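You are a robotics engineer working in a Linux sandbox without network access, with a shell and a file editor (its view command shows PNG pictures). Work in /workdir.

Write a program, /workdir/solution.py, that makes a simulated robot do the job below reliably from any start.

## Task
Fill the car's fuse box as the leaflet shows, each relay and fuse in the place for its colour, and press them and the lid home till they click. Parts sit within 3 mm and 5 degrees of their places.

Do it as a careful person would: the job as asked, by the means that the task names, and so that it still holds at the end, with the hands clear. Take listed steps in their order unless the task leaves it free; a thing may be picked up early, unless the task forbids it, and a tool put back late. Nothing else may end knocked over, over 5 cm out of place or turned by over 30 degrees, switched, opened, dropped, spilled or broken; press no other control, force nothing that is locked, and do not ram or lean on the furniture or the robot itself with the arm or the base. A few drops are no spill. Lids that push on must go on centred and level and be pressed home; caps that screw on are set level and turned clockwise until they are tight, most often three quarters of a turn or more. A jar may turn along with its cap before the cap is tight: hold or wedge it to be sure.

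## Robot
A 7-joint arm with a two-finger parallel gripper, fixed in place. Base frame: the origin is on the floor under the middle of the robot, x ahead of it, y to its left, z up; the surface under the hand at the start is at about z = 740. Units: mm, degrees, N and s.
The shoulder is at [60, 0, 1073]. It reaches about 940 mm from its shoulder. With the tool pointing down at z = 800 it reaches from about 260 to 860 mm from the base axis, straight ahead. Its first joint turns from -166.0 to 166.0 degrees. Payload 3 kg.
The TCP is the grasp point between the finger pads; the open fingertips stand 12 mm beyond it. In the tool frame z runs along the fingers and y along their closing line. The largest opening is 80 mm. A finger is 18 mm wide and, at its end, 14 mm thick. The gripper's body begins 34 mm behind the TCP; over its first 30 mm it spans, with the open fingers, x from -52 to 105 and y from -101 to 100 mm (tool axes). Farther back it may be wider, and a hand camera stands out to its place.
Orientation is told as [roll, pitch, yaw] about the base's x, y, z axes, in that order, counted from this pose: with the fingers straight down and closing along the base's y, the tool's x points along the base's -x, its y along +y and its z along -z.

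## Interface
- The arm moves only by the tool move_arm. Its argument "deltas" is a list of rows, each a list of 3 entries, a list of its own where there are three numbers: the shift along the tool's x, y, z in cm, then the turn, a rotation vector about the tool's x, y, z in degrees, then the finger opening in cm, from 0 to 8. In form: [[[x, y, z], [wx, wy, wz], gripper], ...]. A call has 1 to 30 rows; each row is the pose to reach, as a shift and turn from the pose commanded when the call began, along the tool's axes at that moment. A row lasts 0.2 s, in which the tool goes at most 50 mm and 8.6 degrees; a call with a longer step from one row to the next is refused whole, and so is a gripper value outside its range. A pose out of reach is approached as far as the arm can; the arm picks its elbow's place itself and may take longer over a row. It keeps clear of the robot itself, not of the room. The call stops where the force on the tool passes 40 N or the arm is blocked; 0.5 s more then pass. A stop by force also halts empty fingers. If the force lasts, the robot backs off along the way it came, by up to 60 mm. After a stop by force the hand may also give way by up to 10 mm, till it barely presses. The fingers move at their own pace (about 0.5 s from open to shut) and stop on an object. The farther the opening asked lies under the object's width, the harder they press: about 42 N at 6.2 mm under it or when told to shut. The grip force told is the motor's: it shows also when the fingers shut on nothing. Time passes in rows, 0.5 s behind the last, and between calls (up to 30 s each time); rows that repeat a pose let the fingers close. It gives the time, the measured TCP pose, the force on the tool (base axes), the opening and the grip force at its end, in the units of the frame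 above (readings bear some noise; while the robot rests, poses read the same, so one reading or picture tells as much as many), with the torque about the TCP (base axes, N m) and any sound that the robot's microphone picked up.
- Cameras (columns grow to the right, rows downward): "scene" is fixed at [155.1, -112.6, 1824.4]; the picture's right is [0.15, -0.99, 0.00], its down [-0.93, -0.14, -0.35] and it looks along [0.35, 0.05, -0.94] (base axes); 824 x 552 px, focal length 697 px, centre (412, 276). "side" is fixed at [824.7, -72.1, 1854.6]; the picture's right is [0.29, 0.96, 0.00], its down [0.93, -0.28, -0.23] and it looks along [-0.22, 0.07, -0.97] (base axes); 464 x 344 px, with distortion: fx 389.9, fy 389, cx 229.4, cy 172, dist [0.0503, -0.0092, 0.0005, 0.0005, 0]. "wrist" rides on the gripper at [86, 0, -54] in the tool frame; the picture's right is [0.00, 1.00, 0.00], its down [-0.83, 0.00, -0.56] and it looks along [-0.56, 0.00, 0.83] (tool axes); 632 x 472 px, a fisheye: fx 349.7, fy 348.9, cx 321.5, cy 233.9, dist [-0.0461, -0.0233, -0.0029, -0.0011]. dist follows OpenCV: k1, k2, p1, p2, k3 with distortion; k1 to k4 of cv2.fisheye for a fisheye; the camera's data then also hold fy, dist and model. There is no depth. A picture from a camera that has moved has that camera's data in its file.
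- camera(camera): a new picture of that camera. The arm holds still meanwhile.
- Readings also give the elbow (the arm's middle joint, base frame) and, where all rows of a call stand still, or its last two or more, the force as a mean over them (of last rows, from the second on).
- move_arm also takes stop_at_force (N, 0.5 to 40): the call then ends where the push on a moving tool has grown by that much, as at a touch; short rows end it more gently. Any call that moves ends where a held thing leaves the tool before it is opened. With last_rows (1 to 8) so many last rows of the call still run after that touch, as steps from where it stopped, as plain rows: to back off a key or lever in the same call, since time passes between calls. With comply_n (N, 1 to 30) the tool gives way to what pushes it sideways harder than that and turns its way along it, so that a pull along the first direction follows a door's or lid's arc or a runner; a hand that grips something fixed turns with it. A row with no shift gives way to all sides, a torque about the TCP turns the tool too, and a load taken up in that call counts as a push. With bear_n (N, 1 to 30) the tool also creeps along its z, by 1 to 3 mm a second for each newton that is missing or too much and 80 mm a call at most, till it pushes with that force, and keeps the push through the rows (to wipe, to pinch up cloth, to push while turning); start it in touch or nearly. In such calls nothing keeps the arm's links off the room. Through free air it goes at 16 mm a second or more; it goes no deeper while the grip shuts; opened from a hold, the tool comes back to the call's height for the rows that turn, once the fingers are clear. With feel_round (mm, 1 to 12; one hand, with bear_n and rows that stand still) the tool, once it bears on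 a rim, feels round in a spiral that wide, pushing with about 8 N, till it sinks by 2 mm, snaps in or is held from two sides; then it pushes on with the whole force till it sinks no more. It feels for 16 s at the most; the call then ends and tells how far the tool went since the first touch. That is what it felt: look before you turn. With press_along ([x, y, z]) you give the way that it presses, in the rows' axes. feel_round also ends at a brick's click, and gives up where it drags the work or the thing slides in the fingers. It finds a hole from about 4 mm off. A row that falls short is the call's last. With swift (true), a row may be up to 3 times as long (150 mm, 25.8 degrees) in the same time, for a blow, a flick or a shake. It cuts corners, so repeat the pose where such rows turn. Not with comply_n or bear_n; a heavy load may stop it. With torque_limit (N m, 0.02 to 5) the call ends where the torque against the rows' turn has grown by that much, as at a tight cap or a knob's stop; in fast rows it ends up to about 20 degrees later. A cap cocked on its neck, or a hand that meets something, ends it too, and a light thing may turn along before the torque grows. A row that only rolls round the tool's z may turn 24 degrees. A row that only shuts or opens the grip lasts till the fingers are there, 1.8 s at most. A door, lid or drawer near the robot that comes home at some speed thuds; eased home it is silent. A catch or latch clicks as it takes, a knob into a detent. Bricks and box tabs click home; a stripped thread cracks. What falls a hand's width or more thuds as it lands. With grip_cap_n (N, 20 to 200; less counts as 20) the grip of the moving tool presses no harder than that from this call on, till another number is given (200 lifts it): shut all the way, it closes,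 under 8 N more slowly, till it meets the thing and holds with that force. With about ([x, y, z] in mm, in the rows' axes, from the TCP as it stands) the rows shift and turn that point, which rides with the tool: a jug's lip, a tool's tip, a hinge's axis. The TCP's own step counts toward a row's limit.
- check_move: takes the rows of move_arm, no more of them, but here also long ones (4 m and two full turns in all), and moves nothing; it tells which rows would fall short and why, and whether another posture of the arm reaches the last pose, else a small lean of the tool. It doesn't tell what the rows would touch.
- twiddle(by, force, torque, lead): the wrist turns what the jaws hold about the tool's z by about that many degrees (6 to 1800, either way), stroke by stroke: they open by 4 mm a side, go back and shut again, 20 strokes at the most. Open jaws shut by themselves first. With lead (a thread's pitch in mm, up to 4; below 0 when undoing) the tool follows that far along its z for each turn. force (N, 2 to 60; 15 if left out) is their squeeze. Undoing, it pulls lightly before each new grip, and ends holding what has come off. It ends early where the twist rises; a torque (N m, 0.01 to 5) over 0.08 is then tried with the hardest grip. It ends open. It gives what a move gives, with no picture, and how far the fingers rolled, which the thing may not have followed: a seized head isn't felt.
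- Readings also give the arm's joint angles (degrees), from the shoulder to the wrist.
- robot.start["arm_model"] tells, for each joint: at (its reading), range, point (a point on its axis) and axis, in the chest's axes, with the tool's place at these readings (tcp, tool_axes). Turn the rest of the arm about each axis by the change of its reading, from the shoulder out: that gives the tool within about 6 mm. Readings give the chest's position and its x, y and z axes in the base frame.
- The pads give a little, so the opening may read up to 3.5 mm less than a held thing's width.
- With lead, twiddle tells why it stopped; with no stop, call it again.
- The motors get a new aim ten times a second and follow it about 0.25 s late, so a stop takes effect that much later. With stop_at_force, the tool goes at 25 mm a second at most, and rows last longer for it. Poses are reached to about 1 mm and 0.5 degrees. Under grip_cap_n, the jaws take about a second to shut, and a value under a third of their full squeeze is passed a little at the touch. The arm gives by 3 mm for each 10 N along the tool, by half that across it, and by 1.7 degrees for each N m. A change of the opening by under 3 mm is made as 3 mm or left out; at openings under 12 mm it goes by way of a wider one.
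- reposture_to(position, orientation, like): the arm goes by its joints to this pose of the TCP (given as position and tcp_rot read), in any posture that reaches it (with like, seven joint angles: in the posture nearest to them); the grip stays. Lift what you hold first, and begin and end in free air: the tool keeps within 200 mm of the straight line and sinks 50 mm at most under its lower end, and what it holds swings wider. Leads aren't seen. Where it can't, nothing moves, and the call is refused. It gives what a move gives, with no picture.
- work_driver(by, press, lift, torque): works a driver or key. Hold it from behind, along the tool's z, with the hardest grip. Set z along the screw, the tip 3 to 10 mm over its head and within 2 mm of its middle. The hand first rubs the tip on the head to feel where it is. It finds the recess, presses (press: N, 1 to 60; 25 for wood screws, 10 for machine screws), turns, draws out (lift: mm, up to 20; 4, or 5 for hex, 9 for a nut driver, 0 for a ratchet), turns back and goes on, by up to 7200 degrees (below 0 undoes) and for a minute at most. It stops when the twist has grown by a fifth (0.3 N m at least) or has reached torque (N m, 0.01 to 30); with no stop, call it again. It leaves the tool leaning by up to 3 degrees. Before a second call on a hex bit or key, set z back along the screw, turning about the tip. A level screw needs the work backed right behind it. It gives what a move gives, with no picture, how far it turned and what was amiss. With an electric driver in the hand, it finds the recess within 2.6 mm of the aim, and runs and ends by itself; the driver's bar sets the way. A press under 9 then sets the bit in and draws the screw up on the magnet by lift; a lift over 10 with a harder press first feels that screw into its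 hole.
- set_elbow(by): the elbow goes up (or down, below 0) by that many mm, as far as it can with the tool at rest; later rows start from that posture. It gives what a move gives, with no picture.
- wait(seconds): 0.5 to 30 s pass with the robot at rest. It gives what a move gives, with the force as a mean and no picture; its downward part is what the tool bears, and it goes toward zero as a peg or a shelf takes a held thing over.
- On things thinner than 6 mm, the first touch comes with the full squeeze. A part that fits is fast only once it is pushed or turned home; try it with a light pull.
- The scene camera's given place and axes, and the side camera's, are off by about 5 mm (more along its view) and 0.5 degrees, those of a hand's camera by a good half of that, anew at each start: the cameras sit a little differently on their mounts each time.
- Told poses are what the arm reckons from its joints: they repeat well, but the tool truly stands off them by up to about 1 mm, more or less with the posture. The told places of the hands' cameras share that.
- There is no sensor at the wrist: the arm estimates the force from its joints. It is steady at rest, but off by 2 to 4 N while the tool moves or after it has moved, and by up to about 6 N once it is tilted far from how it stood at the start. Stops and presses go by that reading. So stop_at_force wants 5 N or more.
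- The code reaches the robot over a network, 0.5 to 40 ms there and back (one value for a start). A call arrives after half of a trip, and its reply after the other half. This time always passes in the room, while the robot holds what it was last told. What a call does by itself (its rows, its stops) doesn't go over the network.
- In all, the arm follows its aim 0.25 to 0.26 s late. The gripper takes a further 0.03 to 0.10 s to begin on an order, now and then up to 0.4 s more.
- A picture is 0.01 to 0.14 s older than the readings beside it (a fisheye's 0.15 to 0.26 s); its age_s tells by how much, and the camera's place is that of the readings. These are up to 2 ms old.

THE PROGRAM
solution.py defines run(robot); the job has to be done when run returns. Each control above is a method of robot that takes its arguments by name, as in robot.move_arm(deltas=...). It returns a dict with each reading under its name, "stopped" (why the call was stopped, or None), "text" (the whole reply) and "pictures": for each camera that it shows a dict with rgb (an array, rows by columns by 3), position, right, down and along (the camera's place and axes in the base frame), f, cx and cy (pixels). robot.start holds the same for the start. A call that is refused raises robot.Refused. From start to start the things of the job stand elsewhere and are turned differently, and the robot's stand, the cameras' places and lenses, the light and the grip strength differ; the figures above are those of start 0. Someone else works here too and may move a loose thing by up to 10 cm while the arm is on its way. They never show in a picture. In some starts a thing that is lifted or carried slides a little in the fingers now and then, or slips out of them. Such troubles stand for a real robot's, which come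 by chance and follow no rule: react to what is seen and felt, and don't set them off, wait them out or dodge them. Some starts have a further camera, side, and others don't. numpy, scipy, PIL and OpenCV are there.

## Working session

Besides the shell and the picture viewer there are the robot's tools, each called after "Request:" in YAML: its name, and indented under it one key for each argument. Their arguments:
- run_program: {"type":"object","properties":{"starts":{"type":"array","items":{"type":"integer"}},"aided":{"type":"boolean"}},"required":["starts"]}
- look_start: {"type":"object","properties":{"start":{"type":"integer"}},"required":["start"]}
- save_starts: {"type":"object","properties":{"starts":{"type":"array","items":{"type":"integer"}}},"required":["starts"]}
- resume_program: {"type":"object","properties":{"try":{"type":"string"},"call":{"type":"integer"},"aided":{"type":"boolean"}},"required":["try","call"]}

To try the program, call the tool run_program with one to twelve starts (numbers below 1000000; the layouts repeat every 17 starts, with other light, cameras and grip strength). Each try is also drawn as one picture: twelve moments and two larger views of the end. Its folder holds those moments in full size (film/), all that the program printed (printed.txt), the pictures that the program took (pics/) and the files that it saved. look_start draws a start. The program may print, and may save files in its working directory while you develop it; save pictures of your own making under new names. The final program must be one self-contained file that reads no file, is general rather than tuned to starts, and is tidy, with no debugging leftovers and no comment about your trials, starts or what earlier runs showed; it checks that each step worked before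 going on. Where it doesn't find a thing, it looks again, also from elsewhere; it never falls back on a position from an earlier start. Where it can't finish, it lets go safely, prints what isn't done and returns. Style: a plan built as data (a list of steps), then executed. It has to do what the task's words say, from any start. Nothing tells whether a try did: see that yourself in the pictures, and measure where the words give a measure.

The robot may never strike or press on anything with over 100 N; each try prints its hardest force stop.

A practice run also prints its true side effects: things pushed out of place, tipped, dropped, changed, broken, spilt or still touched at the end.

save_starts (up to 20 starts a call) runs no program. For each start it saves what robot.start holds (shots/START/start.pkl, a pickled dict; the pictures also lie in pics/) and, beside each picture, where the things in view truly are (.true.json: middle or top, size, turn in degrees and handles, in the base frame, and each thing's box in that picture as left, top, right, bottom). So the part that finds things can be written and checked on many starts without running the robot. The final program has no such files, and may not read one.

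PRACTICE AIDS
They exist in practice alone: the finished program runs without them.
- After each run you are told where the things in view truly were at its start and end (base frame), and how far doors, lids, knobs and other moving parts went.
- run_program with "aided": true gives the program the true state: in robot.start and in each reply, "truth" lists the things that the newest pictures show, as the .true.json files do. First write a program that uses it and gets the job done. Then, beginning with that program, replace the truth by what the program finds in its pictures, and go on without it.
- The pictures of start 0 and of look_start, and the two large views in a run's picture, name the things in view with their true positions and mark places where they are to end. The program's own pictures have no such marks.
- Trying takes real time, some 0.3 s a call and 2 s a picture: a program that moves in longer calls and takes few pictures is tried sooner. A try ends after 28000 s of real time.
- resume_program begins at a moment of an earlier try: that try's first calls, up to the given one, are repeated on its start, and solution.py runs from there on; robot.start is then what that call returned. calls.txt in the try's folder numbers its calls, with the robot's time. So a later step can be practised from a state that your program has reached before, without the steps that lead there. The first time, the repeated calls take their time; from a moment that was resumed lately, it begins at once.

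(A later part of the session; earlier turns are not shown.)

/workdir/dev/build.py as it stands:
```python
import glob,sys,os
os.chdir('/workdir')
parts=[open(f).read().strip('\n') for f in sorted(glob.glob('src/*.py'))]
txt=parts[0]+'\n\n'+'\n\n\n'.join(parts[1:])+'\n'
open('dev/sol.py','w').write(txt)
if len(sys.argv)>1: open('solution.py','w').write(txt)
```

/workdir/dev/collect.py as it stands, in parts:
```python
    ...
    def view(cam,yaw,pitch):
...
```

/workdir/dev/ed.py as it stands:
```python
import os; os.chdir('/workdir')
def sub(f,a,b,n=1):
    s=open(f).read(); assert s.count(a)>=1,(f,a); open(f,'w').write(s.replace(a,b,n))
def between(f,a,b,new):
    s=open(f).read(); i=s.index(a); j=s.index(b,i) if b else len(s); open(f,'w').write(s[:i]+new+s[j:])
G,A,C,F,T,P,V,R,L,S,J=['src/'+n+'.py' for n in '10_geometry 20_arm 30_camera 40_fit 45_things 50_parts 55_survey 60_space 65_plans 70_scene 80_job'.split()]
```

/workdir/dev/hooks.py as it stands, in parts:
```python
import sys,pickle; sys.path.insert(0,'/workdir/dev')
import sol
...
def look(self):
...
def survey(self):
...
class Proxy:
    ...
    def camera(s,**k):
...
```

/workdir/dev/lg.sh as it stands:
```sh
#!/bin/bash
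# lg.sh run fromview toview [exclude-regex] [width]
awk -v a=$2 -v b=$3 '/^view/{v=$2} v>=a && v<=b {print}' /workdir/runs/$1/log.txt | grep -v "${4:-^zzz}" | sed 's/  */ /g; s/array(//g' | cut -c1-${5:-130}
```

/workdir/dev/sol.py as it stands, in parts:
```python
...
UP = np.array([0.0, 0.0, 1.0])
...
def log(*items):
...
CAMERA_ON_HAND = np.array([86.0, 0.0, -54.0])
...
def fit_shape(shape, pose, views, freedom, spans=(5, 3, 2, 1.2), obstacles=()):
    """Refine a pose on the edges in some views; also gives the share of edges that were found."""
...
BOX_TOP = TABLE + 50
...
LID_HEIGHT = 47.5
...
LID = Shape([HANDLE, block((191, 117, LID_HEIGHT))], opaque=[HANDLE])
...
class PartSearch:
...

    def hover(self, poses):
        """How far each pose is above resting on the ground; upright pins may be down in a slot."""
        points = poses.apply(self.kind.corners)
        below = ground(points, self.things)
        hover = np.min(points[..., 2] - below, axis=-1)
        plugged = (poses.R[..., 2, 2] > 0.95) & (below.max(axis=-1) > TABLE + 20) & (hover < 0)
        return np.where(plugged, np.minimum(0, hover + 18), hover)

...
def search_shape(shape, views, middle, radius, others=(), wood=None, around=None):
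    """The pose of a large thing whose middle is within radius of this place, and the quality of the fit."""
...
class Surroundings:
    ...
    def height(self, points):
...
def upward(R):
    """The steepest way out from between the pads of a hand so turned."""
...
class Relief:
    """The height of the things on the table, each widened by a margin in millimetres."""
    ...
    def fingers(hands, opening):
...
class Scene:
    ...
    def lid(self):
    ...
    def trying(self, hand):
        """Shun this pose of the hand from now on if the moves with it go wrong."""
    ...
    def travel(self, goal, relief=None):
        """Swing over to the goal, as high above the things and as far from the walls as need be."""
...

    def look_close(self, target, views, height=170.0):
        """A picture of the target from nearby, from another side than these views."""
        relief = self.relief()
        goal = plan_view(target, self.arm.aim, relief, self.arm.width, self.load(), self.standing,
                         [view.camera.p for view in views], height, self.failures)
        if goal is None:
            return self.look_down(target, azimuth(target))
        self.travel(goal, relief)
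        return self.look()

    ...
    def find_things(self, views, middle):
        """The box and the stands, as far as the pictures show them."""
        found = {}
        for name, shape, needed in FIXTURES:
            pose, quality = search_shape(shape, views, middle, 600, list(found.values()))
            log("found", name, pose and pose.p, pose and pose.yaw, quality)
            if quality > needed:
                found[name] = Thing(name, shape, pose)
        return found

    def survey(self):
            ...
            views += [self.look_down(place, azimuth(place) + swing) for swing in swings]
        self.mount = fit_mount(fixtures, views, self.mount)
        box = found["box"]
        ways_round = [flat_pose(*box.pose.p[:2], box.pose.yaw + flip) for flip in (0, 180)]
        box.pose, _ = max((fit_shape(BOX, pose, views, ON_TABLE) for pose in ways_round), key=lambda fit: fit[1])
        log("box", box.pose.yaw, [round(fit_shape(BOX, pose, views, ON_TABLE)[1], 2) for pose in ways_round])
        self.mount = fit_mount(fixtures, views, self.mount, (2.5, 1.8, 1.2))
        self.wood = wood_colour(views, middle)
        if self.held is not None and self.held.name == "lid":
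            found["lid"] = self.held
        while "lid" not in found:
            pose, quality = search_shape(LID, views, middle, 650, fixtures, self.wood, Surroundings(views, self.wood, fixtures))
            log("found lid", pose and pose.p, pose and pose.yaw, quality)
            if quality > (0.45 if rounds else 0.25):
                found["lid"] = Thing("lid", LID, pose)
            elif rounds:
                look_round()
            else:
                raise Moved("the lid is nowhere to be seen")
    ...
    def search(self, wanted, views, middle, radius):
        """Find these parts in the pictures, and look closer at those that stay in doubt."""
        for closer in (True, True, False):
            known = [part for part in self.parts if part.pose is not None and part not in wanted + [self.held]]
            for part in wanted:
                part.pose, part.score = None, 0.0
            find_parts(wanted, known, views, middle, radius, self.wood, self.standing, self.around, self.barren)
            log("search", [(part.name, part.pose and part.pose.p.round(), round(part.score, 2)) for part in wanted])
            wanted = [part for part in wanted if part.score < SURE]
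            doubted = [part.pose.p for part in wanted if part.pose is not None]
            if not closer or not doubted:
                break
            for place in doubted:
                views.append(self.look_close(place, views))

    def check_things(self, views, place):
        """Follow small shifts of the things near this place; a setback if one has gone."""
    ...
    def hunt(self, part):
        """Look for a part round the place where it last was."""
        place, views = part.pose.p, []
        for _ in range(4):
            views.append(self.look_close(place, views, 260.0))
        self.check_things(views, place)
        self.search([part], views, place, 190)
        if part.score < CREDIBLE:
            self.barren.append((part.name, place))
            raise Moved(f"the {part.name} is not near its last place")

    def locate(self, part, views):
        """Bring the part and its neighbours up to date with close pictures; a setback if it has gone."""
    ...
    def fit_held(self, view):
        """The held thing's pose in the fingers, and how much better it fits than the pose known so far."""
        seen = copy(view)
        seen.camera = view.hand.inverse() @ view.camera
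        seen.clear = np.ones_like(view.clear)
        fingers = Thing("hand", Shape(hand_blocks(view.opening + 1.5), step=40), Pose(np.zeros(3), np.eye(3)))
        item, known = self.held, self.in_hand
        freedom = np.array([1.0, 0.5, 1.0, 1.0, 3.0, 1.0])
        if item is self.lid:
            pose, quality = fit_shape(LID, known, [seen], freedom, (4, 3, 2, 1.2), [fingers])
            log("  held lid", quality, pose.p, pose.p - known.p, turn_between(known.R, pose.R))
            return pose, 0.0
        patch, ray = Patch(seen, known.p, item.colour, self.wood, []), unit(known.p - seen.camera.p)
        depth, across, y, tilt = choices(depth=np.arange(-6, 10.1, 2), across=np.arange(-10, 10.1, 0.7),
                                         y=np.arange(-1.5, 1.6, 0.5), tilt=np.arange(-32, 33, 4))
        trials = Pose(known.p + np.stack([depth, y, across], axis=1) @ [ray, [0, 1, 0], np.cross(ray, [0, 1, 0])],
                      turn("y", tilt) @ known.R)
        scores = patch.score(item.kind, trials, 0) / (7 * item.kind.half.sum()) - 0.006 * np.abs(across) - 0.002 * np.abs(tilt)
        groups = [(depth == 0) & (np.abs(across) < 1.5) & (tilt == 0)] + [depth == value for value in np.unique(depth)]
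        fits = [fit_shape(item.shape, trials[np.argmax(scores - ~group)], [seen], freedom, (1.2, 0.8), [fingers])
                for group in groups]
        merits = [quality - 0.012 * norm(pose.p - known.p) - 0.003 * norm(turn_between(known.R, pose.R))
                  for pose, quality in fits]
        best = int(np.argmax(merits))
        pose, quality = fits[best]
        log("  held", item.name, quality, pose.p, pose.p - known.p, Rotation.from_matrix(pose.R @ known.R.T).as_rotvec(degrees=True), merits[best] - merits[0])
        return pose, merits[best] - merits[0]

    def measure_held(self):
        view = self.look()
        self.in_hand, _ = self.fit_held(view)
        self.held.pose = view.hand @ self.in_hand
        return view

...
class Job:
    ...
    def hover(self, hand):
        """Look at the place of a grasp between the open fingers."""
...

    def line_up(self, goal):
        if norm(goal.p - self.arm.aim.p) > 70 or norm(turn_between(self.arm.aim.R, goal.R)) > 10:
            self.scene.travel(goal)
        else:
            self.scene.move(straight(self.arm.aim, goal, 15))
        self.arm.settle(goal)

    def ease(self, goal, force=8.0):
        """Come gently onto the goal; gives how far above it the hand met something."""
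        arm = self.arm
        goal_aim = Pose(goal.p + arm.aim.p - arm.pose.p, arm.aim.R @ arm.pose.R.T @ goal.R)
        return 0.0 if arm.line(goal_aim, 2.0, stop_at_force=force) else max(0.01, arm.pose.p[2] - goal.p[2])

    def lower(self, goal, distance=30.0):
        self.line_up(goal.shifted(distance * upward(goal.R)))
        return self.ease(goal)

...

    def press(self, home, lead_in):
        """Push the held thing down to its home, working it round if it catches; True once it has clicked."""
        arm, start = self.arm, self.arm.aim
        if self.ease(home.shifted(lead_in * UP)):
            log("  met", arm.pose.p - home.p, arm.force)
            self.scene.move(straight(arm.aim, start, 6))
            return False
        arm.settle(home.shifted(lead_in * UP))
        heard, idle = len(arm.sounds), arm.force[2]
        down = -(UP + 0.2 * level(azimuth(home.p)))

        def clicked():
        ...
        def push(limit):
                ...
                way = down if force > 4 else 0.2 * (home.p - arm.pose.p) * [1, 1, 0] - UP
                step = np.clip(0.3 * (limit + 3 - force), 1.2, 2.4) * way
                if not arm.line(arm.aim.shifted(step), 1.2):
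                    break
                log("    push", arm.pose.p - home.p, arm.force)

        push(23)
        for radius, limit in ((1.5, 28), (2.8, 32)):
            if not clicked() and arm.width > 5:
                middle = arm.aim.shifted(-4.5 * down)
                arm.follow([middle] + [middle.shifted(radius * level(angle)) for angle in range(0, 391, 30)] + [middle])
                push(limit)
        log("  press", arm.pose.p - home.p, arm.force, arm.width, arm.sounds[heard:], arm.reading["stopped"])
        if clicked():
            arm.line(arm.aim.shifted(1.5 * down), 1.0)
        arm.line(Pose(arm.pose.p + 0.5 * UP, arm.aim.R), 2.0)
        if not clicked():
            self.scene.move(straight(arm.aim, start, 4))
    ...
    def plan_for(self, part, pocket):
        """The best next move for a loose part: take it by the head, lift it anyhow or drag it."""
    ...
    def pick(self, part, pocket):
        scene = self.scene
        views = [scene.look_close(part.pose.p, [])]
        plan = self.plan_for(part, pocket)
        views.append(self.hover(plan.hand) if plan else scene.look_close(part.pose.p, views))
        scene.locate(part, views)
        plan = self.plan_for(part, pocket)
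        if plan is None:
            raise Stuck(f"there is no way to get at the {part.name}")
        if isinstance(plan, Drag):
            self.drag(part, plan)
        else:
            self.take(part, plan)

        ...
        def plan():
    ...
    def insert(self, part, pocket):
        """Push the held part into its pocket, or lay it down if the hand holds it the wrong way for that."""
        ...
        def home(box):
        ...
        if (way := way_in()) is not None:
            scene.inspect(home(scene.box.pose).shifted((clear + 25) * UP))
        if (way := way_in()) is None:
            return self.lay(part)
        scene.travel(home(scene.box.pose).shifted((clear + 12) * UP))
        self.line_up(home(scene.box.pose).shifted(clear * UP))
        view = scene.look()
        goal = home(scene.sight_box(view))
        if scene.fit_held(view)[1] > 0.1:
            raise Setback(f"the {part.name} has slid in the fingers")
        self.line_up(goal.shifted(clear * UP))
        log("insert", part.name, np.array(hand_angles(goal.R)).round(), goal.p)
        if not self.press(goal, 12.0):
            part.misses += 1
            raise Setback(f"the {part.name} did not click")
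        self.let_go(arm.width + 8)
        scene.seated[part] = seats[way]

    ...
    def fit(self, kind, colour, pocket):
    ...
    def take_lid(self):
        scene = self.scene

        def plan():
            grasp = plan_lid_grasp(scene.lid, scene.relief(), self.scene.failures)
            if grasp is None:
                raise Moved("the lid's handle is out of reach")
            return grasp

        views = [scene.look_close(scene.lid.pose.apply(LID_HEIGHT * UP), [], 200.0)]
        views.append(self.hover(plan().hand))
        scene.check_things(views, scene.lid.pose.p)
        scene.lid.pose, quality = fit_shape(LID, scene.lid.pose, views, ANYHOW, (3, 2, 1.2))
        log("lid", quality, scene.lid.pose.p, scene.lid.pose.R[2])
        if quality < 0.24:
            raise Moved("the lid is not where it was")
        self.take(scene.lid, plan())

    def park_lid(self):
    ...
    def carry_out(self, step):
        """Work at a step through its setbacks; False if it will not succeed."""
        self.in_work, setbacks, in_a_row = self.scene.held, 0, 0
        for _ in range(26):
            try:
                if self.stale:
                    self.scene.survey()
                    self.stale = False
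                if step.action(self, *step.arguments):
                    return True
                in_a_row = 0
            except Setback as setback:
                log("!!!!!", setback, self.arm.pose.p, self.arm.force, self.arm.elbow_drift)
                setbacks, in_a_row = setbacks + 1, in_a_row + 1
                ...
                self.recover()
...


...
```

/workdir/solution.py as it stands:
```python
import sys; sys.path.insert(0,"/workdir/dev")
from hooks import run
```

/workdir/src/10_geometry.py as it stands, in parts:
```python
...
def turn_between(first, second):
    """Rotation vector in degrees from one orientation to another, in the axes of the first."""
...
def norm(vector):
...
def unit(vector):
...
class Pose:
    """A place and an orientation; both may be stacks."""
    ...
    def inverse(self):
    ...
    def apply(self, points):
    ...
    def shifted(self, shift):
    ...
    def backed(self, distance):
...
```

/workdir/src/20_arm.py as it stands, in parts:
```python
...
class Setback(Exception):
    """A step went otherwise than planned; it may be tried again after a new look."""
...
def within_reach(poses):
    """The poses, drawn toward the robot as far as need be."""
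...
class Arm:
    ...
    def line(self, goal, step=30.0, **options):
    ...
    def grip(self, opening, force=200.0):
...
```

```bash
cd /workdir; export OMP_NUM_THREADS=1 OPENBLAS_NUM_THREADS=1; cat > /tmp/e4.py <<'E'
import sys; sys.path.insert(0,'/workdir/dev')
from ed import *
between(J,'    def ease(','    def lower(','''    def ease(self, goal):
        """Come gently onto the goal; gives how far above it the hand met something.

        The force is only an estimate, so a touch counts once it has been felt twice at the same height."""
        arm, short = self.arm, np.inf
        aim = Pose(goal.p + arm.aim.p - arm.pose.p, arm.aim.R @ arm.pose.R.T @ goal.R)
        for force in (8, 9, 10, 11):
            if arm.line(aim, 2.0, stop_at_force=force):
                return 0.0
            if self.scene.held is not None and arm.width < 5:
                raise Setback(f"the {self.scene.held.name} has slipped out")
            before, short = short, max(0.01, arm.pose.p[2] - goal.p[2])
            log("  touch", force, short, arm.force)
            if before - short < 2 or short < 1:
                break
        return short

''')
sub(J,'''        if self.ease(home.shifted(lead_in * UP)):''','''        if self.ease(home.shifted(lead_in * UP)) > 0.5:''')
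sub(J,'''            if not clicked() and arm.width > 5:
                middle''','''            if not clicked() and arm.width > 5 and self.bottomed():
                self.regrip()
                push(23)
            if not clicked() and arm.width > 5:
                middle''')
sub(J,'''    def press(self''','''    def bottomed(self):
        """Whether it is the fingertips that bear on the box rather than the held part."""
        tips = Relief.fingers(self.arm.pose, self.arm.width)
        return self.scene.held is not self.scene.lid and tips[:, 2].min() < BOX_TOP + 1.0

    def regrip(self):
        """Take a part that stands in its pocket a little higher."""
        arm, scene = self.arm, self.scene
        arm.line(Pose(arm.pose.p + 0.5 * UP, arm.aim.R), 2.0)
        place = arm.pose @ scene.in_hand
        arm.grip(arm.width + 7)
        arm.line(arm.aim.shifted(3 * UP), 1.5)
        arm.grip(0)
        scene.in_hand = arm.pose.inverse() @ place
        log("  regrip", arm.width)

    def press(self''')
sub(J,'''        if scene.fit_held(view)[1] > 0.1:
''','''        if scene.has_slid(view):
''')
sub(S,'''            pose, quality = fit_shape(LID, known, [seen], freedom, (4, 3, 2, 1.2), [fingers])
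''','''            pose, quality = max((fit_shape(LID, known.shifted(-slide * view.hand.R[2]), [seen], freedom, (4, 3, 2, 1.2), [fingers])
                                 for slide in (0, -3.5, 3.5, 7, 10.5)),
                                key=lambda fit: fit[1] - 0.006 * norm(fit[0].p - known.p))
''')
sub(S,'''    def measure_held(self):''','''    def has_slid(self, view):
        """Whether the held part has clearly left its known pose; depth alone is too uncertain to count."""
        pose, gain = self.fit_held(view)
        across = norm(np.cross(pose.p - self.in_hand.p, unit(self.in_hand.p - CAMERA_ON_HAND)))
        return gain > 0.1 and (across > 1.2 or norm(turn_between(self.in_hand.R, pose.R)) > 4)

    def measure_held(self):''')
sub(S,'''    def look_close(self, target, views, height=170.0):
        """A picture of the target from nearby, from another side than these views."""''','''    def look_close(self, target, hands, height=170.0):
        """A picture of the target from nearby, from another side than these hands see it from."""''')
sub(S,'''[view.camera.p for view in views], height, self.failures)''','''[hand.apply(CAMERA_ON_HAND) for hand in hands], height, self.failures)''')
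sub(S,'views.append(self.look_close(place, views))','views.append(self.look_close(place, [view.hand for view in views]))')
sub(S,'views.append(self.look_close(place, views, 260.0))','views.append(self.look_close(place, [view.hand for view in views], 260.0))')
between(J,'    def hover(','    def line_up','''    def study(self, target, plan, height=170.0):
        """Two pictures of a target: one from aside, then one between the open fingers over the planned grasp."""
        scene = self.scene
        self.arm.grip(56)
        if plan is None:
            first = scene.look_close(target, [], height)
            return [first, scene.look_close(target, [first.hand], height)]
        above = within_reach(plan.hand.shifted(50 * upward(plan.hand.R)).backed(25))
        first = scene.look_close(target, [above], height)
        with scene.trying(plan.hand):
            scene.travel(above)
        return [first, scene.look()]

''')
between(J,'        views = [scene.look_close(part.pose.p, [])]','        plan = self.plan_for(part, pocket)\n        if plan is None','''        scene.locate(part, self.study(part.pose.p, self.plan_for(part, pocket)))
''')
between(J,'        views = [scene.look_close(scene.lid.pose.apply','        scene.check_things(views','''        views = self.study(scene.lid.pose.apply(LID_HEIGHT * UP), plan(), 200.0)
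''')
sub(J,'''                if self.stale:
                    self.scene.survey()''','''                if self.stale:
                    if self.scene.held is not None and self.scene.held is self.scene.lid:
                        self.park_lid()
                    self.scene.survey()''')
sub(S,'''        if self.held is not None and self.held.name == "lid":
            found["lid"] = self.held
''','')
sub(S,'''            log("found", name, pose and pose.p, pose and pose.yaw, quality)
''','''            if name in self.things and (pose is None or norm(pose.p - self.things[name].pose.p) > 140):
                near = search_shape(shape, views, self.things[name].pose.p, 140, list(found.values()))
                pose, quality = near if near[1] + 0.25 > quality else (pose, quality)
            log("found", name, pose and pose.p, pose and pose.yaw, quality)
''')
E
python3 /tmp/e4.py; cd dev; python3 build.py;  f() { ./lg.sh $1 $2 $3 '^elbow\|^check\|push\|^  box' 135 | sed 's/ t [0-9.]* elbow.*//'; }; grep '^search' ../runs/022_start26/log.txt | grep -o "('red fuse[^)]*)[^)]*)" | sed 's/  */ /g'; f 022_start26 141 150 | grep -v '^view'
```

```text
('red fuse', array([394., 634., 746.]), 0.73)
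('red fuse', array([394., 634., 746.]), 0.53)
('red fuse', None, 0.0), ('green fuse', array([314., 819., 745.])
('red fuse', None, 0.0), ('green fuse', array([315., 820., 745.])
('red fuse', None, 0.0), ('orange fuse', None, 0.0)
('red fuse', array([395., 624., 750.]), 0.55)
box -45.01 [0.63, 0.56]
found lid [236.91 445.63 740.38] 120.08 0.6
search [('red fuse', [395., 624., 750.]), 0.55), ('green fuse', [315., 819., 745.]), 0.7), ('orange fuse', [292., 603., 774.]), 0.59)]
measure red fuse 2 0.62 [394.84 624.98 750.59] [0.01 0.62 0.17] [-0. 0. -1.]
drag red fuse 2.36 [23.94 65.78 0. ] [135. 0. 0.] short 20.06
measure red fuse 2 0.59 [395.21 624.86 750.83] [ 0.37 -0.12 0.24] [ 0. -0. -1.]
take red fuse 200.0 3.75 [151. 10. 0.] short 0.0 off [-0.09 0.2 0.42]
 width 8.2 for 13.8 [ 0.7 -0.2 -0.4]
put down 11.6
measure red fuse 2 0.63 [ 64.4 631.53 750.61] [ 0.32 -0.82 -1.54] [ 0. 0. -1.]
take red fuse 200.0 0.72 [179. -10. 0.] short 0.0 off [ 0.11 -0.4 -0.08]
 width 28.9 for 29.0 [ 0.6 -0.3 0. ]
 held red fuse 0.74 [-1.94 0.32 4.02] [-1.07 0.32 0.13] [ 0.48 -1.27 -0.63] 0.0
lay red fuse 2.39 [30. 42. -0.] short 0.0
measure red fuse 2 0.73 [174.57 484.04 791.78] [ 0.47 2.41 -7.22] [-1. -0. -0.]
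take red fuse 200.0 1.14 [-157. 78. 0.] short 0.0 off [-0.13 0.16 0.32]
 width 28.5 for 29.0 [0.2 0.9 0.4]
```

Request:
run_program:
  starts: [21,27,28,29,30,31,32,33]
  aided: true

```text
start 21: the program ran to its end; ended at 1961 s after 1378 calls; force stops 1, the hardest at 40 N; side effects: none; picture: runs/023_start21/film.png
truly, at the start (base frame, mm): fuse box middle [459.0, 528.0, 765.0], turned -117.0 degrees; blue fuse middle [315.0, 739.0, 767.0], turned -45.0 degrees; orange fuse middle [238.0, 661.0, 747.0], turned -146.0 degrees; yellow fuse middle [406.0, 716.0, 747.0], turned -141.0 degrees; green fuse middle [376.0, 766.0, 744.0], turned -176.0 degrees; yellow fuse middle [231.0, 774.0, 749.0], turned 143.0 degrees; red fuse middle [197.0, 683.0, 744.0], turned 19.0 degrees; green fuse middle [338.0, 611.0, 768.0], turned -135.0 degrees; orange fuse middle [381.0, 634.0, 749.0], turned -45.0 degrees; white relay middle [752.0, 238.0, 758.0], turned -40.0 degrees; black relay middle [555.0, 378.0, 750.0], turned 29.0 degrees; blue relay middle [647.0, 457.0, 756.0], turned 135.0 degrees; black relay middle [728.0, 151.0, 750.0], turned 142.0 degrees; green relay middle [651.0, 276.0, 768.0], turned -45.0 degrees; clear lid middle [812.0, 354.0, 779.0], turned 160.0 degrees; relay stand middle [704.0, 329.0, 750.0], turned -45.0 degrees
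truly, at the end (base frame, mm): fuse box middle [459.0, 528.0, 765.0], turned -117.0 degrees; blue fuse middle [315.0, 739.0, 767.0], turned -45.0 degrees; orange fuse middle [238.0, 661.0, 747.0], turned -146.0 degrees; yellow fuse middle [406.0, 716.0, 747.0], turned -141.0 degrees; green fuse middle [376.0, 766.0, 744.0], turned -176.0 degrees; yellow fuse middle [231.0, 774.0, 749.0], turned 143.0 degrees; red fuse middle [197.0, 683.0, 744.0], turned 19.0 degrees; green fuse middle [338.0, 611.0, 768.0], turned -135.0 degrees; orange fuse middle [381.0, 634.0, 749.0], turned -45.0 degrees; white relay middle [518.0, 574.0, 793.0], turned -117.0 degrees; black relay middle [472.0, 483.0, 792.0], turned 63.0 degrees; blue relay middle [488.0, 514.0, 793.0], turned -117.0 degrees; black relay middle [503.0, 544.0, 793.0], turned -117.0 degrees; green relay middle [475.0, 214.0, 802.0], turned 45.0 degrees; clear lid middle [407.0, 238.0, 772.0], turned -45.0 degrees; relay stand middle [703.0, 329.0, 750.0], turned -45.0 degrees
Not done: press the green relay home; press the blue fuse home; press the orange fuse home; press the yellow fuse home; press the green fuse home; press the yellow fuse home; press the red fuse home; press the green fuse home; press the orange fuse home; press the lid home; take the hand away

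start 27: the program ran to its end; ended at 1417 s after 1104 calls; force stops 0; side effects: none; picture: runs/023_start27/film.png
truly, at the start (base frame, mm): fuse box middle [605.0, -130.0, 765.0], turned -90.0 degrees; blue fuse middle [708.0, 246.0, 744.0], turned -9.0 degrees; orange fuse middle [585.0, 110.0, 767.0], turned -90.0 degrees; yellow fuse middle [642.0, 24.0, 747.0], turned -151.0 degrees; green fuse middle [713.0, 157.0, 744.0], turned -158.0 degrees; yellow fuse middle [708.0, 64.0, 744.0], turned -123.0 degrees; red fuse middle [576.0, 22.0, 744.0], turned 144.0 degrees; green fuse middle [537.0, 185.0, 749.0], turned 178.0 degrees; orange fuse middle [585.0, 70.0, 767.0], turned -90.0 degrees; white relay middle [515.0, -560.0, 750.0], turned 102.0 degrees; black relay middle [555.0, -315.0, 768.0], turned -90.0 degrees; blue relay middle [702.0, -297.0, 758.0], turned 73.0 degrees; black relay middle [484.0, -479.0, 750.0], turned 178.0 degrees; green relay middle [749.0, -381.0, 754.0], turned 0.0 degrees; clear lid middle [718.0, -490.0, 779.0], turned 16.0 degrees; relay stand middle [630.0, -415.0, 750.0], turned -90.0 degrees
truly, at the end (base frame, mm): fuse box middle [605.0, -130.0, 765.0], turned -90.0 degrees; blue fuse middle [581.0, -57.0, 789.0], turned -90.0 degrees; orange fuse middle [581.0, -78.0, 789.0], turned -90.0 degrees; yellow fuse middle [581.0, -141.0, 789.0], turned -90.0 degrees; green fuse middle [581.0, -120.0, 789.0], turned -90.0 degrees; yellow fuse middle [581.0, -99.0, 789.0], turned -90.0 degrees; red fuse middle [581.0, -162.0, 789.0], turned -90.0 degrees; green fuse middle [581.0, -183.0, 789.0], turned -90.0 degrees; orange fuse middle [581.0, -204.0, 789.0], turned -90.0 degrees; white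 relay middle [637.0, -62.0, 792.0], turned -90.0 degrees; black relay middle [637.0, -164.0, 792.0], turned -90.0 degrees; blue relay middle [637.0, -130.0, 793.0], turned -90.0 degrees; black relay middle [637.0, -96.0, 793.0], turned -90.0 degrees; green relay middle [637.0, -198.0, 793.0], turned -90.0 degrees; clear lid middle [605.0, -130.0, 804.0], turned 90.0 degrees; fuse box leaflet middle [899.0, -72.0, 873.0], turned -103.0 degrees
Done.

start 28: the program ran to its end; ended at 1452 s after 1111 calls; force stops 1, the hardest at 40 N; side effects: none; picture: runs/023_start28/film.png
truly, at the start (base frame, mm): fuse box middle [605.0, -15.0, 765.0], turned 0.0 degrees; blue fuse middle [484.0, 368.0, 744.0], turned -92.0 degrees; orange fuse middle [437.0, 139.0, 744.0], turned -31.0 degrees; yellow fuse middle [626.0, 340.0, 744.0], turned 118.0 degrees; green fuse middle [585.0, 290.0, 767.0], turned -90.0 degrees; yellow fuse middle [696.0, 193.0, 747.0], turned -8.0 degrees; red fuse middle [645.0, 290.0, 767.0], turned -90.0 degrees; green fuse middle [645.0, 210.0, 767.0], turned -90.0 degrees; orange fuse middle [534.0, 185.0, 747.0], turned -139.0 degrees; white relay middle [460.0, -402.0, 750.0], turned -100.0 degrees; black relay middle [486.0, -185.0, 750.0], turned -118.0 degrees; blue relay middle [555.0, -265.0, 768.0], turned -90.0 degrees; black relay middle [514.0, -423.0, 752.0], turned -180.0 degrees; green relay middle [555.0, -315.0, 768.0], turned -90.0 degrees; clear lid middle [670.0, -315.0, 780.0], turned -90.0 degrees
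truly, at the end (base frame, mm): fuse box middle [605.0, -15.0, 765.0], turned 0.0 degrees; blue fuse middle [531.0, -39.0, 789.0], turned 0.0 degrees; orange fuse middle [552.0, -38.0, 789.0], turned 0.0 degrees; yellow fuse middle [615.0, -39.0, 789.0], turned 0.0 degrees; green fuse middle [594.0, -39.0, 789.0], turned 0.0 degrees; yellow fuse middle [573.0, -39.0, 789.0], turned 0.0 degrees; red fuse middle [636.0, -39.0, 789.0], turned 0.0 degrees; green fuse middle [657.0, -39.0, 789.0], turned 0.0 degrees; orange fuse middle [678.0, -39.0, 789.0], turned 0.0 degrees; white relay middle [537.0, 18.0, 792.0], turned 0.0 degrees; black relay middle [639.0, 17.0, 792.0], turned 0.0 degrees; blue relay middle [605.0, 17.0, 793.0], turned 180.0 degrees; black relay middle [571.0, 17.0, 792.0], turned 0.0 degrees; green relay middle [673.0, 16.0, 793.0], turned 0.0 degrees; clear lid middle [605.0, -15.0, 804.0], turned 180.0 degrees; fuse stand middle [615.0, 230.0, 751.0], turned -90.0 degrees
Done.

start 29: the program ran to its end; ended at 1382 s after 1078 calls; force stops 0; side effects: none; picture: runs/023_start29/film.png
truly, at the start (base frame, mm): fuse box middle [484.0, 442.0, 765.0], turned -45.0 degrees; blue fuse middle [345.0, 716.0, 744.0], turned 159.0 degrees; orange fuse middle [258.0, 751.0, 744.0], turned 39.0 degrees; yellow fuse middle [380.0, 541.0, 744.0], turned 29.0 degrees; green fuse middle [244.0, 654.0, 767.0], turned -45.0 degrees; yellow fuse middle [191.0, 687.0, 744.0], turned 133.0 degrees; red fuse middle [428.0, 610.0, 749.0], turned -5.0 degrees; green fuse middle [343.0, 640.0, 767.0], turned -45.0 degrees; orange fuse middle [403.0, 573.0, 744.0], turned 35.0 degrees; white relay middle [658.0, 124.0, 750.0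], turned 108.0 degrees; black relay middle [580.0, 276.0, 768.0], turned -45.0 degrees; blue relay middle [615.0, 366.0, 753.0], turned 135.0 degrees; black relay middle [698.0, 93.0, 754.0], turned -123.0 degrees; green relay middle [651.0, 205.0, 768.0], turned -45.0 degrees; clear lid middle [817.0, 266.0, 778.0], turned 80.0 degrees; fuse stand middle [308.0, 633.0, 751.0], turned -45.0 degrees
truly, at the end (base frame, mm): fuse box middle [484.0, 442.0, 765.0], turned -45.0 degrees; blue fuse middle [415.0, 477.0, 789.0], turned -45.0 degrees; orange fuse middle [430.0, 462.0, 789.0], turned -45.0 degrees; yellow fuse middle [474.0, 417.0, 789.0], turned -45.0 degrees; green fuse middle [504.0, 388.0, 789.0], turned -45.0 degrees; yellow fuse middle [445.0, 447.0, 789.0], turned -45.0 degrees; red fuse middle [489.0, 402.0, 789.0], turned -45.0 degrees; green fuse middle [460.0, 432.0, 789.0], turned -45.0 degrees; orange fuse middle [519.0, 373.0, 789.0], turned -45.0 degrees; white relay middle [459.0, 513.0, 792.0], turned -45.0 degrees; black relay middle [483.0, 488.0, 793.0], turned -45.0 degrees; blue relay middle [507.0, 464.0, 793.0], turned -45.0 degrees; black relay middle [531.0, 440.0, 792.0], turned -45.0 degrees; green relay middle [555.0, 416.0, 793.0], turned -45.0 degrees; clear lid middle [484.0, 442.0, 804.0], turned -45.0 degrees; fuse box leaflet middle [680.0, 658.0, 873.0], turned -57.0 degrees
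Done.

start 30: the program ran to its end; ended at 1249 s after 1023 calls; force stops 0; side effects: none; picture: runs/023_start30/film.png
truly, at the start (base frame, mm): fuse box middle [484.0, 442.0, 765.0], turned -45.0 degrees; blue fuse middle [330.0, 516.0, 747.0], turned 105.0 degrees; orange fuse middle [371.0, 684.0, 744.0], turned 58.0 degrees; yellow fuse middle [371.0, 612.0, 767.0], turned -45.0 degrees; green fuse middle [244.0, 654.0, 767.0], turned -45.0 degrees; yellow fuse middle [132.0, 609.0, 744.0], turned -23.0 degrees; red fuse middle [286.0, 696.0, 767.0], turned -45.0 degrees; green fuse middle [232.0, 530.0, 744.0], turned -124.0 degrees; orange fuse middle [167.0, 691.0, 744.0], turned 65.0 degrees; white relay middle [661.0, 95.0, 750.0], turned 83.0 degrees; black relay middle [520.0, 249.0, 750.0], turned 120.0 degrees; blue relay middle [588.0, 334.0, 754.0], turned 135.0 degrees; black relay middle [793.0, 158.0, 752.0], turned -36.0 degrees; green relay middle [651.0, 205.0, 768.0], turned -45.0 degrees; clear lid middle [732.0, 286.0, 780.0], turned -45.0 degrees; relay stand middle [704.0, 258.0, 750.0], turned -45.0 degrees
truly, at the end (base frame, mm): fuse box middle [484.0, 442.0, 765.0], turned -45.0 degrees; blue fuse middle [415.0, 477.0, 789.0], turned 135.0 degrees; orange fuse middle [519.0, 373.0, 789.0], turned -45.0 degrees; yellow fuse middle [475.0, 417.0, 789.0], turned -45.0 degrees; green fuse middle [504.0, 388.0, 790.0], turned -45.0 degrees; yellow fuse middle [445.0, 447.0, 789.0], turned -45.0 degrees; red fuse middle [490.0, 403.0, 789.0], turned -45.0 degrees; green fuse middle [460.0, 432.0, 789.0], turned -45.0 degrees; orange fuse middle [430.0, 462.0, 789.0], turned -45.0 degrees; white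 relay middle [459.0, 513.0, 793.0], turned -45.0 degrees; black relay middle [483.0, 489.0, 793.0], turned -45.0 degrees; blue relay middle [507.0, 464.0, 792.0], turned -45.0 degrees; black relay middle [531.0, 441.0, 792.0], turned -45.0 degrees; green relay middle [555.0, 416.0, 793.0], turned -45.0 degrees; clear lid middle [484.0, 442.0, 804.0], turned -45.0 degrees; fuse box leaflet middle [673.0, 659.0, 873.0], turned -37.0 degrees
Done.

start 31: the program ran to its end; ended at 1519 s after 1118 calls; force stops 1, the hardest at 40 N; side effects: none; picture: runs/023_start31/film.png
truly, at the start (base frame, mm): fuse box middle [401.0, -439.0, 765.0], turned -149.0 degrees; blue fuse middle [633.0, -279.0, 767.0], turned -135.0 degrees; orange fuse middle [641.0, -343.0, 748.0], turned -61.0 degrees; yellow fuse middle [607.0, -375.0, 744.0], turned -137.0 degrees; green fuse middle [474.0, -292.0, 749.0], turned 154.0 degrees; yellow fuse middle [533.0, -365.0, 744.0], turned -57.0 degrees; red fuse middle [704.0, -231.0, 748.0], turned 45.0 degrees; green fuse middle [692.0, -307.0, 744.0], turned 83.0 degrees; orange fuse middle [541.0, -200.0, 744.0], turned 129.0 degrees; white relay middle [109.0, -758.0, 752.0], turned -168.0 degrees; black relay middle [219.0, -475.0, 750.0], turned 168.0 degrees; blue relay middle [205.0, -580.0, 768.0], turned -135.0 degrees; black relay middle [63.0, -618.0, 750.0], turned -129.0 degrees; green relay middle [170.0, -615.0, 768.0], turned -135.0 degrees; clear lid middle [251.0, -697.0, 780.0], turned -135.0 degrees; relay stand middle [223.0, -668.0, 750.0], turned -135.0 degrees
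truly, at the end (base frame, mm): fuse box middle [401.0, -439.0, 765.0], turned -149.0 degrees; blue fuse middle [452.0, -381.0, 789.0], turned -149.0 degrees; orange fuse middle [325.0, -456.0, 789.0], turned -149.0 degrees; yellow fuse middle [379.0, -424.0, 789.0], turned -149.0 degrees; green fuse middle [344.0, -446.0, 789.0], turned -149.0 degrees; yellow fuse middle [415.0, -402.0, 789.0], turned 31.0 degrees; red fuse middle [362.0, -435.0, 789.0], turned -149.0 degrees; green fuse middle [397.0, -413.0, 789.0], turned -149.0 degrees; orange fuse middle [433.0, -391.0, 789.0], turned -149.0 degrees; white relay middle [475.0, -432.0, 793.0], turned -149.0 degrees; black relay middle [388.0, -484.0, 792.0], turned -149.0 degrees; blue relay middle [417.0, -467.0, 792.0], turned -149.0 degrees; black relay middle [446.0, -449.0, 792.0], turned -149.0 degrees; green relay middle [359.0, -501.0, 793.0], turned -149.0 degrees; clear lid middle [401.0, -439.0, 804.0], turned -149.0 degrees; fuse box leaflet middle [621.0, -661.0, 873.0], turned -143.0 degrees
Done.

start 32: the program ran to its end; ended at 1440 s after 1111 calls; force stops 0; side effects: none; picture: runs/023_start32/film.png
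truly, at the start (base frame, mm): fuse box middle [556.0, 429.0, 765.0], turned 125.0 degrees; blue fuse middle [350.0, 633.0, 767.0], turned -45.0 degrees; orange fuse middle [402.0, 694.0, 744.0], turned -175.0 degrees; yellow fuse middle [438.0, 619.0, 744.0], turned -51.0 degrees; green fuse middle [225.0, 503.0, 744.0], turned -103.0 degrees; yellow fuse middle [308.0, 590.0, 767.0], turned -45.0 degrees; red fuse middle [360.0, 695.0, 749.0], turned -39.0 degrees; green fuse middle [455.0, 564.0, 749.0], turned -43.0 degrees; orange fuse middle [300.0, 519.0, 744.0], turned -145.0 degrees; white relay middle [683.0, 101.0, 752.0], turned -162.0 degrees; black relay middle [556.0, 229.0, 750.0], turned -170.0 degrees; blue relay middle [691.0, 285.0, 758.0], turned -111.0 degrees; black relay middle [769.0, 55.0, 754.0], turned -33.0 degrees; green relay middle [708.0, 203.0, 758.0], turned -158.0 degrees; clear lid middle [864.0, 234.0, 778.0], turned 54.0 degrees; relay stand middle [739.0, 223.0, 750.0], turned -45.0 degrees
truly, at the end (base frame, mm): fuse box middle [556.0, 429.0, 765.0], turned 125.0 degrees; blue fuse middle [617.0, 381.0, 789.0], turned 125.0 degrees; orange fuse middle [534.0, 502.0, 789.0], turned -55.0 degrees; yellow fuse middle [569.0, 451.0, 789.0], turned -55.0 degrees; green fuse middle [582.0, 434.0, 789.0], turned 125.0 degrees; yellow fuse middle [594.0, 416.0, 789.0], turned 125.0 degrees; red fuse middle [557.0, 468.0, 789.0], turned 125.0 degrees; green fuse middle [545.0, 485.0, 789.0], turned -55.0 degrees; orange fuse middle [605.0, 399.0, 789.0], turned 125.0 degrees; white relay middle [568.0, 354.0, 793.0], turned -55.0 degrees; black relay middle [510.0, 438.0, 792.0], turned -55.0 degrees; blue relay middle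 [530.0, 411.0, 792.0], turned -55.0 degrees; black relay middle [549.0, 382.0, 793.0], turned -55.0 degrees; green relay middle [491.0, 467.0, 792.0], turned -55.0 degrees; clear lid middle [556.0, 429.0, 804.0], turned 124.0 degrees; fuse box leaflet middle [651.0, 650.0, 873.0], turned -44.0 degrees
Done.

start 33: the program ran to its end; ended at 1259 s after 1003 calls; force stops 0; side effects: none; picture: runs/023_start33/film.png
truly, at the start (base frame, mm): fuse box middle [661.0, -35.0, 765.0], turned -173.0 degrees; blue fuse middle [747.0, 167.0, 744.0], turned 12.0 degrees; orange fuse middle [635.0, 160.0, 767.0], turned -90.0 degrees; yellow fuse middle [484.0, 144.0, 744.0], turned -101.0 degrees; green fuse middle [651.0, 285.0, 748.0], turned 89.0 degrees; yellow fuse middle [757.0, 94.0, 744.0], turned -53.0 degrees; red fuse middle [695.0, 240.0, 767.0], turned -90.0 degrees; green fuse middle [695.0, 160.0, 767.0], turned -90.0 degrees; orange fuse middle [692.0, 69.0, 745.0], turned -102.0 degrees; white relay middle [569.0, -503.0, 754.0], turned -130.0 degrees; black relay middle [609.0, -223.0, 753.0], turned 90.0 degrees; blue relay middle [605.0, -315.0, 768.0], turned -90.0 degrees; black relay middle [694.0, -504.0, 751.0], turned -46.0 degrees; green relay middle [605.0, -365.0, 768.0], turned -90.0 degrees; clear lid middle [720.0, -365.0, 780.0], turned -90.0 degrees; fuse stand middle [665.0, 180.0, 751.0], turned -90.0 degrees
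truly, at the end (base frame, mm): fuse box middle [661.0, -35.0, 765.0], turned -173.0 degrees; blue fuse middle [731.0, -2.0, 789.0], turned -173.0 degrees; orange fuse middle [710.0, -4.0, 789.0], turned -173.0 degrees; yellow fuse middle [689.0, -7.0, 789.0], turned -173.0 degrees; green fuse middle [606.0, -18.0, 789.0], turned -173.0 degrees; yellow fuse middle [648.0, -13.0, 789.0], turned -173.0 degrees; red fuse middle [627.0, -15.0, 789.0], turned -173.0 degrees; green fuse middle [669.0, -10.0, 789.0], turned -173.0 degrees; orange fuse middle [585.0, -20.0, 789.0], turned -173.0 degrees; white relay middle [732.0, -58.0, 793.0], turned -173.0 degrees; black relay middle [699.0, -63.0, 793.0], turned -173.0 degrees; blue relay middle [665.0, -67.0, 793.0], turned -173.0 degrees; black relay middle [631.0, -71.0, 793.0], turned -173.0 degrees; green relay middle [597.0, -75.0, 793.0], turned -173.0 degrees; clear lid middle [661.0, -35.0, 804.0], turned -173.0 degrees; fuse stand middle [665.0, 184.0, 751.0], turned -90.0 degrees
Done.
```

```bash
cd /workdir; ls; wc -l src/*.py; cat dev/build.py; cat dev/hooks.py; ls runs | tail -20
```

```text
data
dev
pics
runs
shots
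solution.py
src
start0
v
    10 src/00_head.py
   129 src/10_geometry.py
   171 src/20_arm.py
    79 src/30_camera.py
   140 src/40_fit.py
   119 src/45_things.py
   197 src/50_parts.py
   195 src/55_survey.py
   100 src/60_space.py
   303 src/65_plans.py
   294 src/70_scene.py
   431 src/80_job.py
  2168 total
import glob,sys,os
os.chdir('/workdir')
parts=[open(f).read().strip('\n') for f in sorted(glob.glob('src/*.py'))]
txt=parts[0]+'\n\n'+'\n\n\n'.join(parts[1:])+'\n'
open('dev/sol.py','w').write(txt)
if len(sys.argv)>1: open('solution.py','w').write(txt)
import sys,pickle; sys.path.insert(0,'/workdir/dev')
import sol
from sol import *
VIEWS=[]
_look=Scene.look
def look(self):
    v=_look(self); P=lambda p:None if p is None else (p.p,p.R)
    n=len(VIEWS); VIEWS.append(n)
    log('view',n,self.arm.pose.p,np.array(hand_angles(self.arm.pose.R)).round(),'t',self.arm.reading['t'],'elbow',round(self.arm.elbow_drift),'q',np.round(self.arm.reading['joint angles']).astype(int),posture(self.arm.pose).angles[2:].round())
    pickle.dump(dict(pic=dict(rgb=cv2.imencode('.png',v.rgb)[1],position=v.told.p,right=v.told.R[:,0],down=v.told.R[:,1],along=v.told.R[:,2],f=v.focal[0],fy=v.focal[1],cx=v.centre[0],cy=v.centre[1],dist=v.fisheye,model='fisheye'),
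        truth=self.arm.robot.truth,hand=P(v.hand),opening=v.opening,mount=P(self.mount),wood=self.wood,held=self.held and self.held.name,in_hand=P(self.in_hand),
        things={k:P(t.pose) for k,t in self.things.items()},parts=[(p.name,P(p.pose)) for p in self.parts]),open(f'view{n:03d}.pkl','wb'))
    return v
Scene.look=look
def allparts(): return [Part(RELAY,c) for c in 'white black blue black green'.split()]+[Part(FUSE,c) for c in 'blue orange yellow green yellow red green orange'.split()]
_survey=Scene.survey
def survey(self):
    _survey(self); P=lambda p:None if p is None else (p.p,p.R)
    pickle.dump((self.around,[({'box':'fuse box'}.get(k,k),)+P(t.pose) for k,t in self.things.items()],[(p.name,p.pose.p,p.pose.R,p.score,0) for p in self.parts if p.pose]),open(f'world{len(VIEWS):03d}.pkl','wb'))
Scene.survey=survey

class Proxy:
    def __init__(s,r): s.r=r; s.truth=None
    def __getattr__(s,k): return getattr(s.r,k)
    def camera(s,**k):
        o=s.r.camera(**k); s.truth=o.get('truth'); return o
def run(robot): sol.run(Proxy(robot))
020_start21
020_start22
021_start17
021_start19
021_start20
021_start22
022_start17
022_start20
022_start23
022_start24
022_start25
022_start26
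023_start21
023_start27
023_start28
023_start29
023_start30
023_start31
023_start32
023_start33
```

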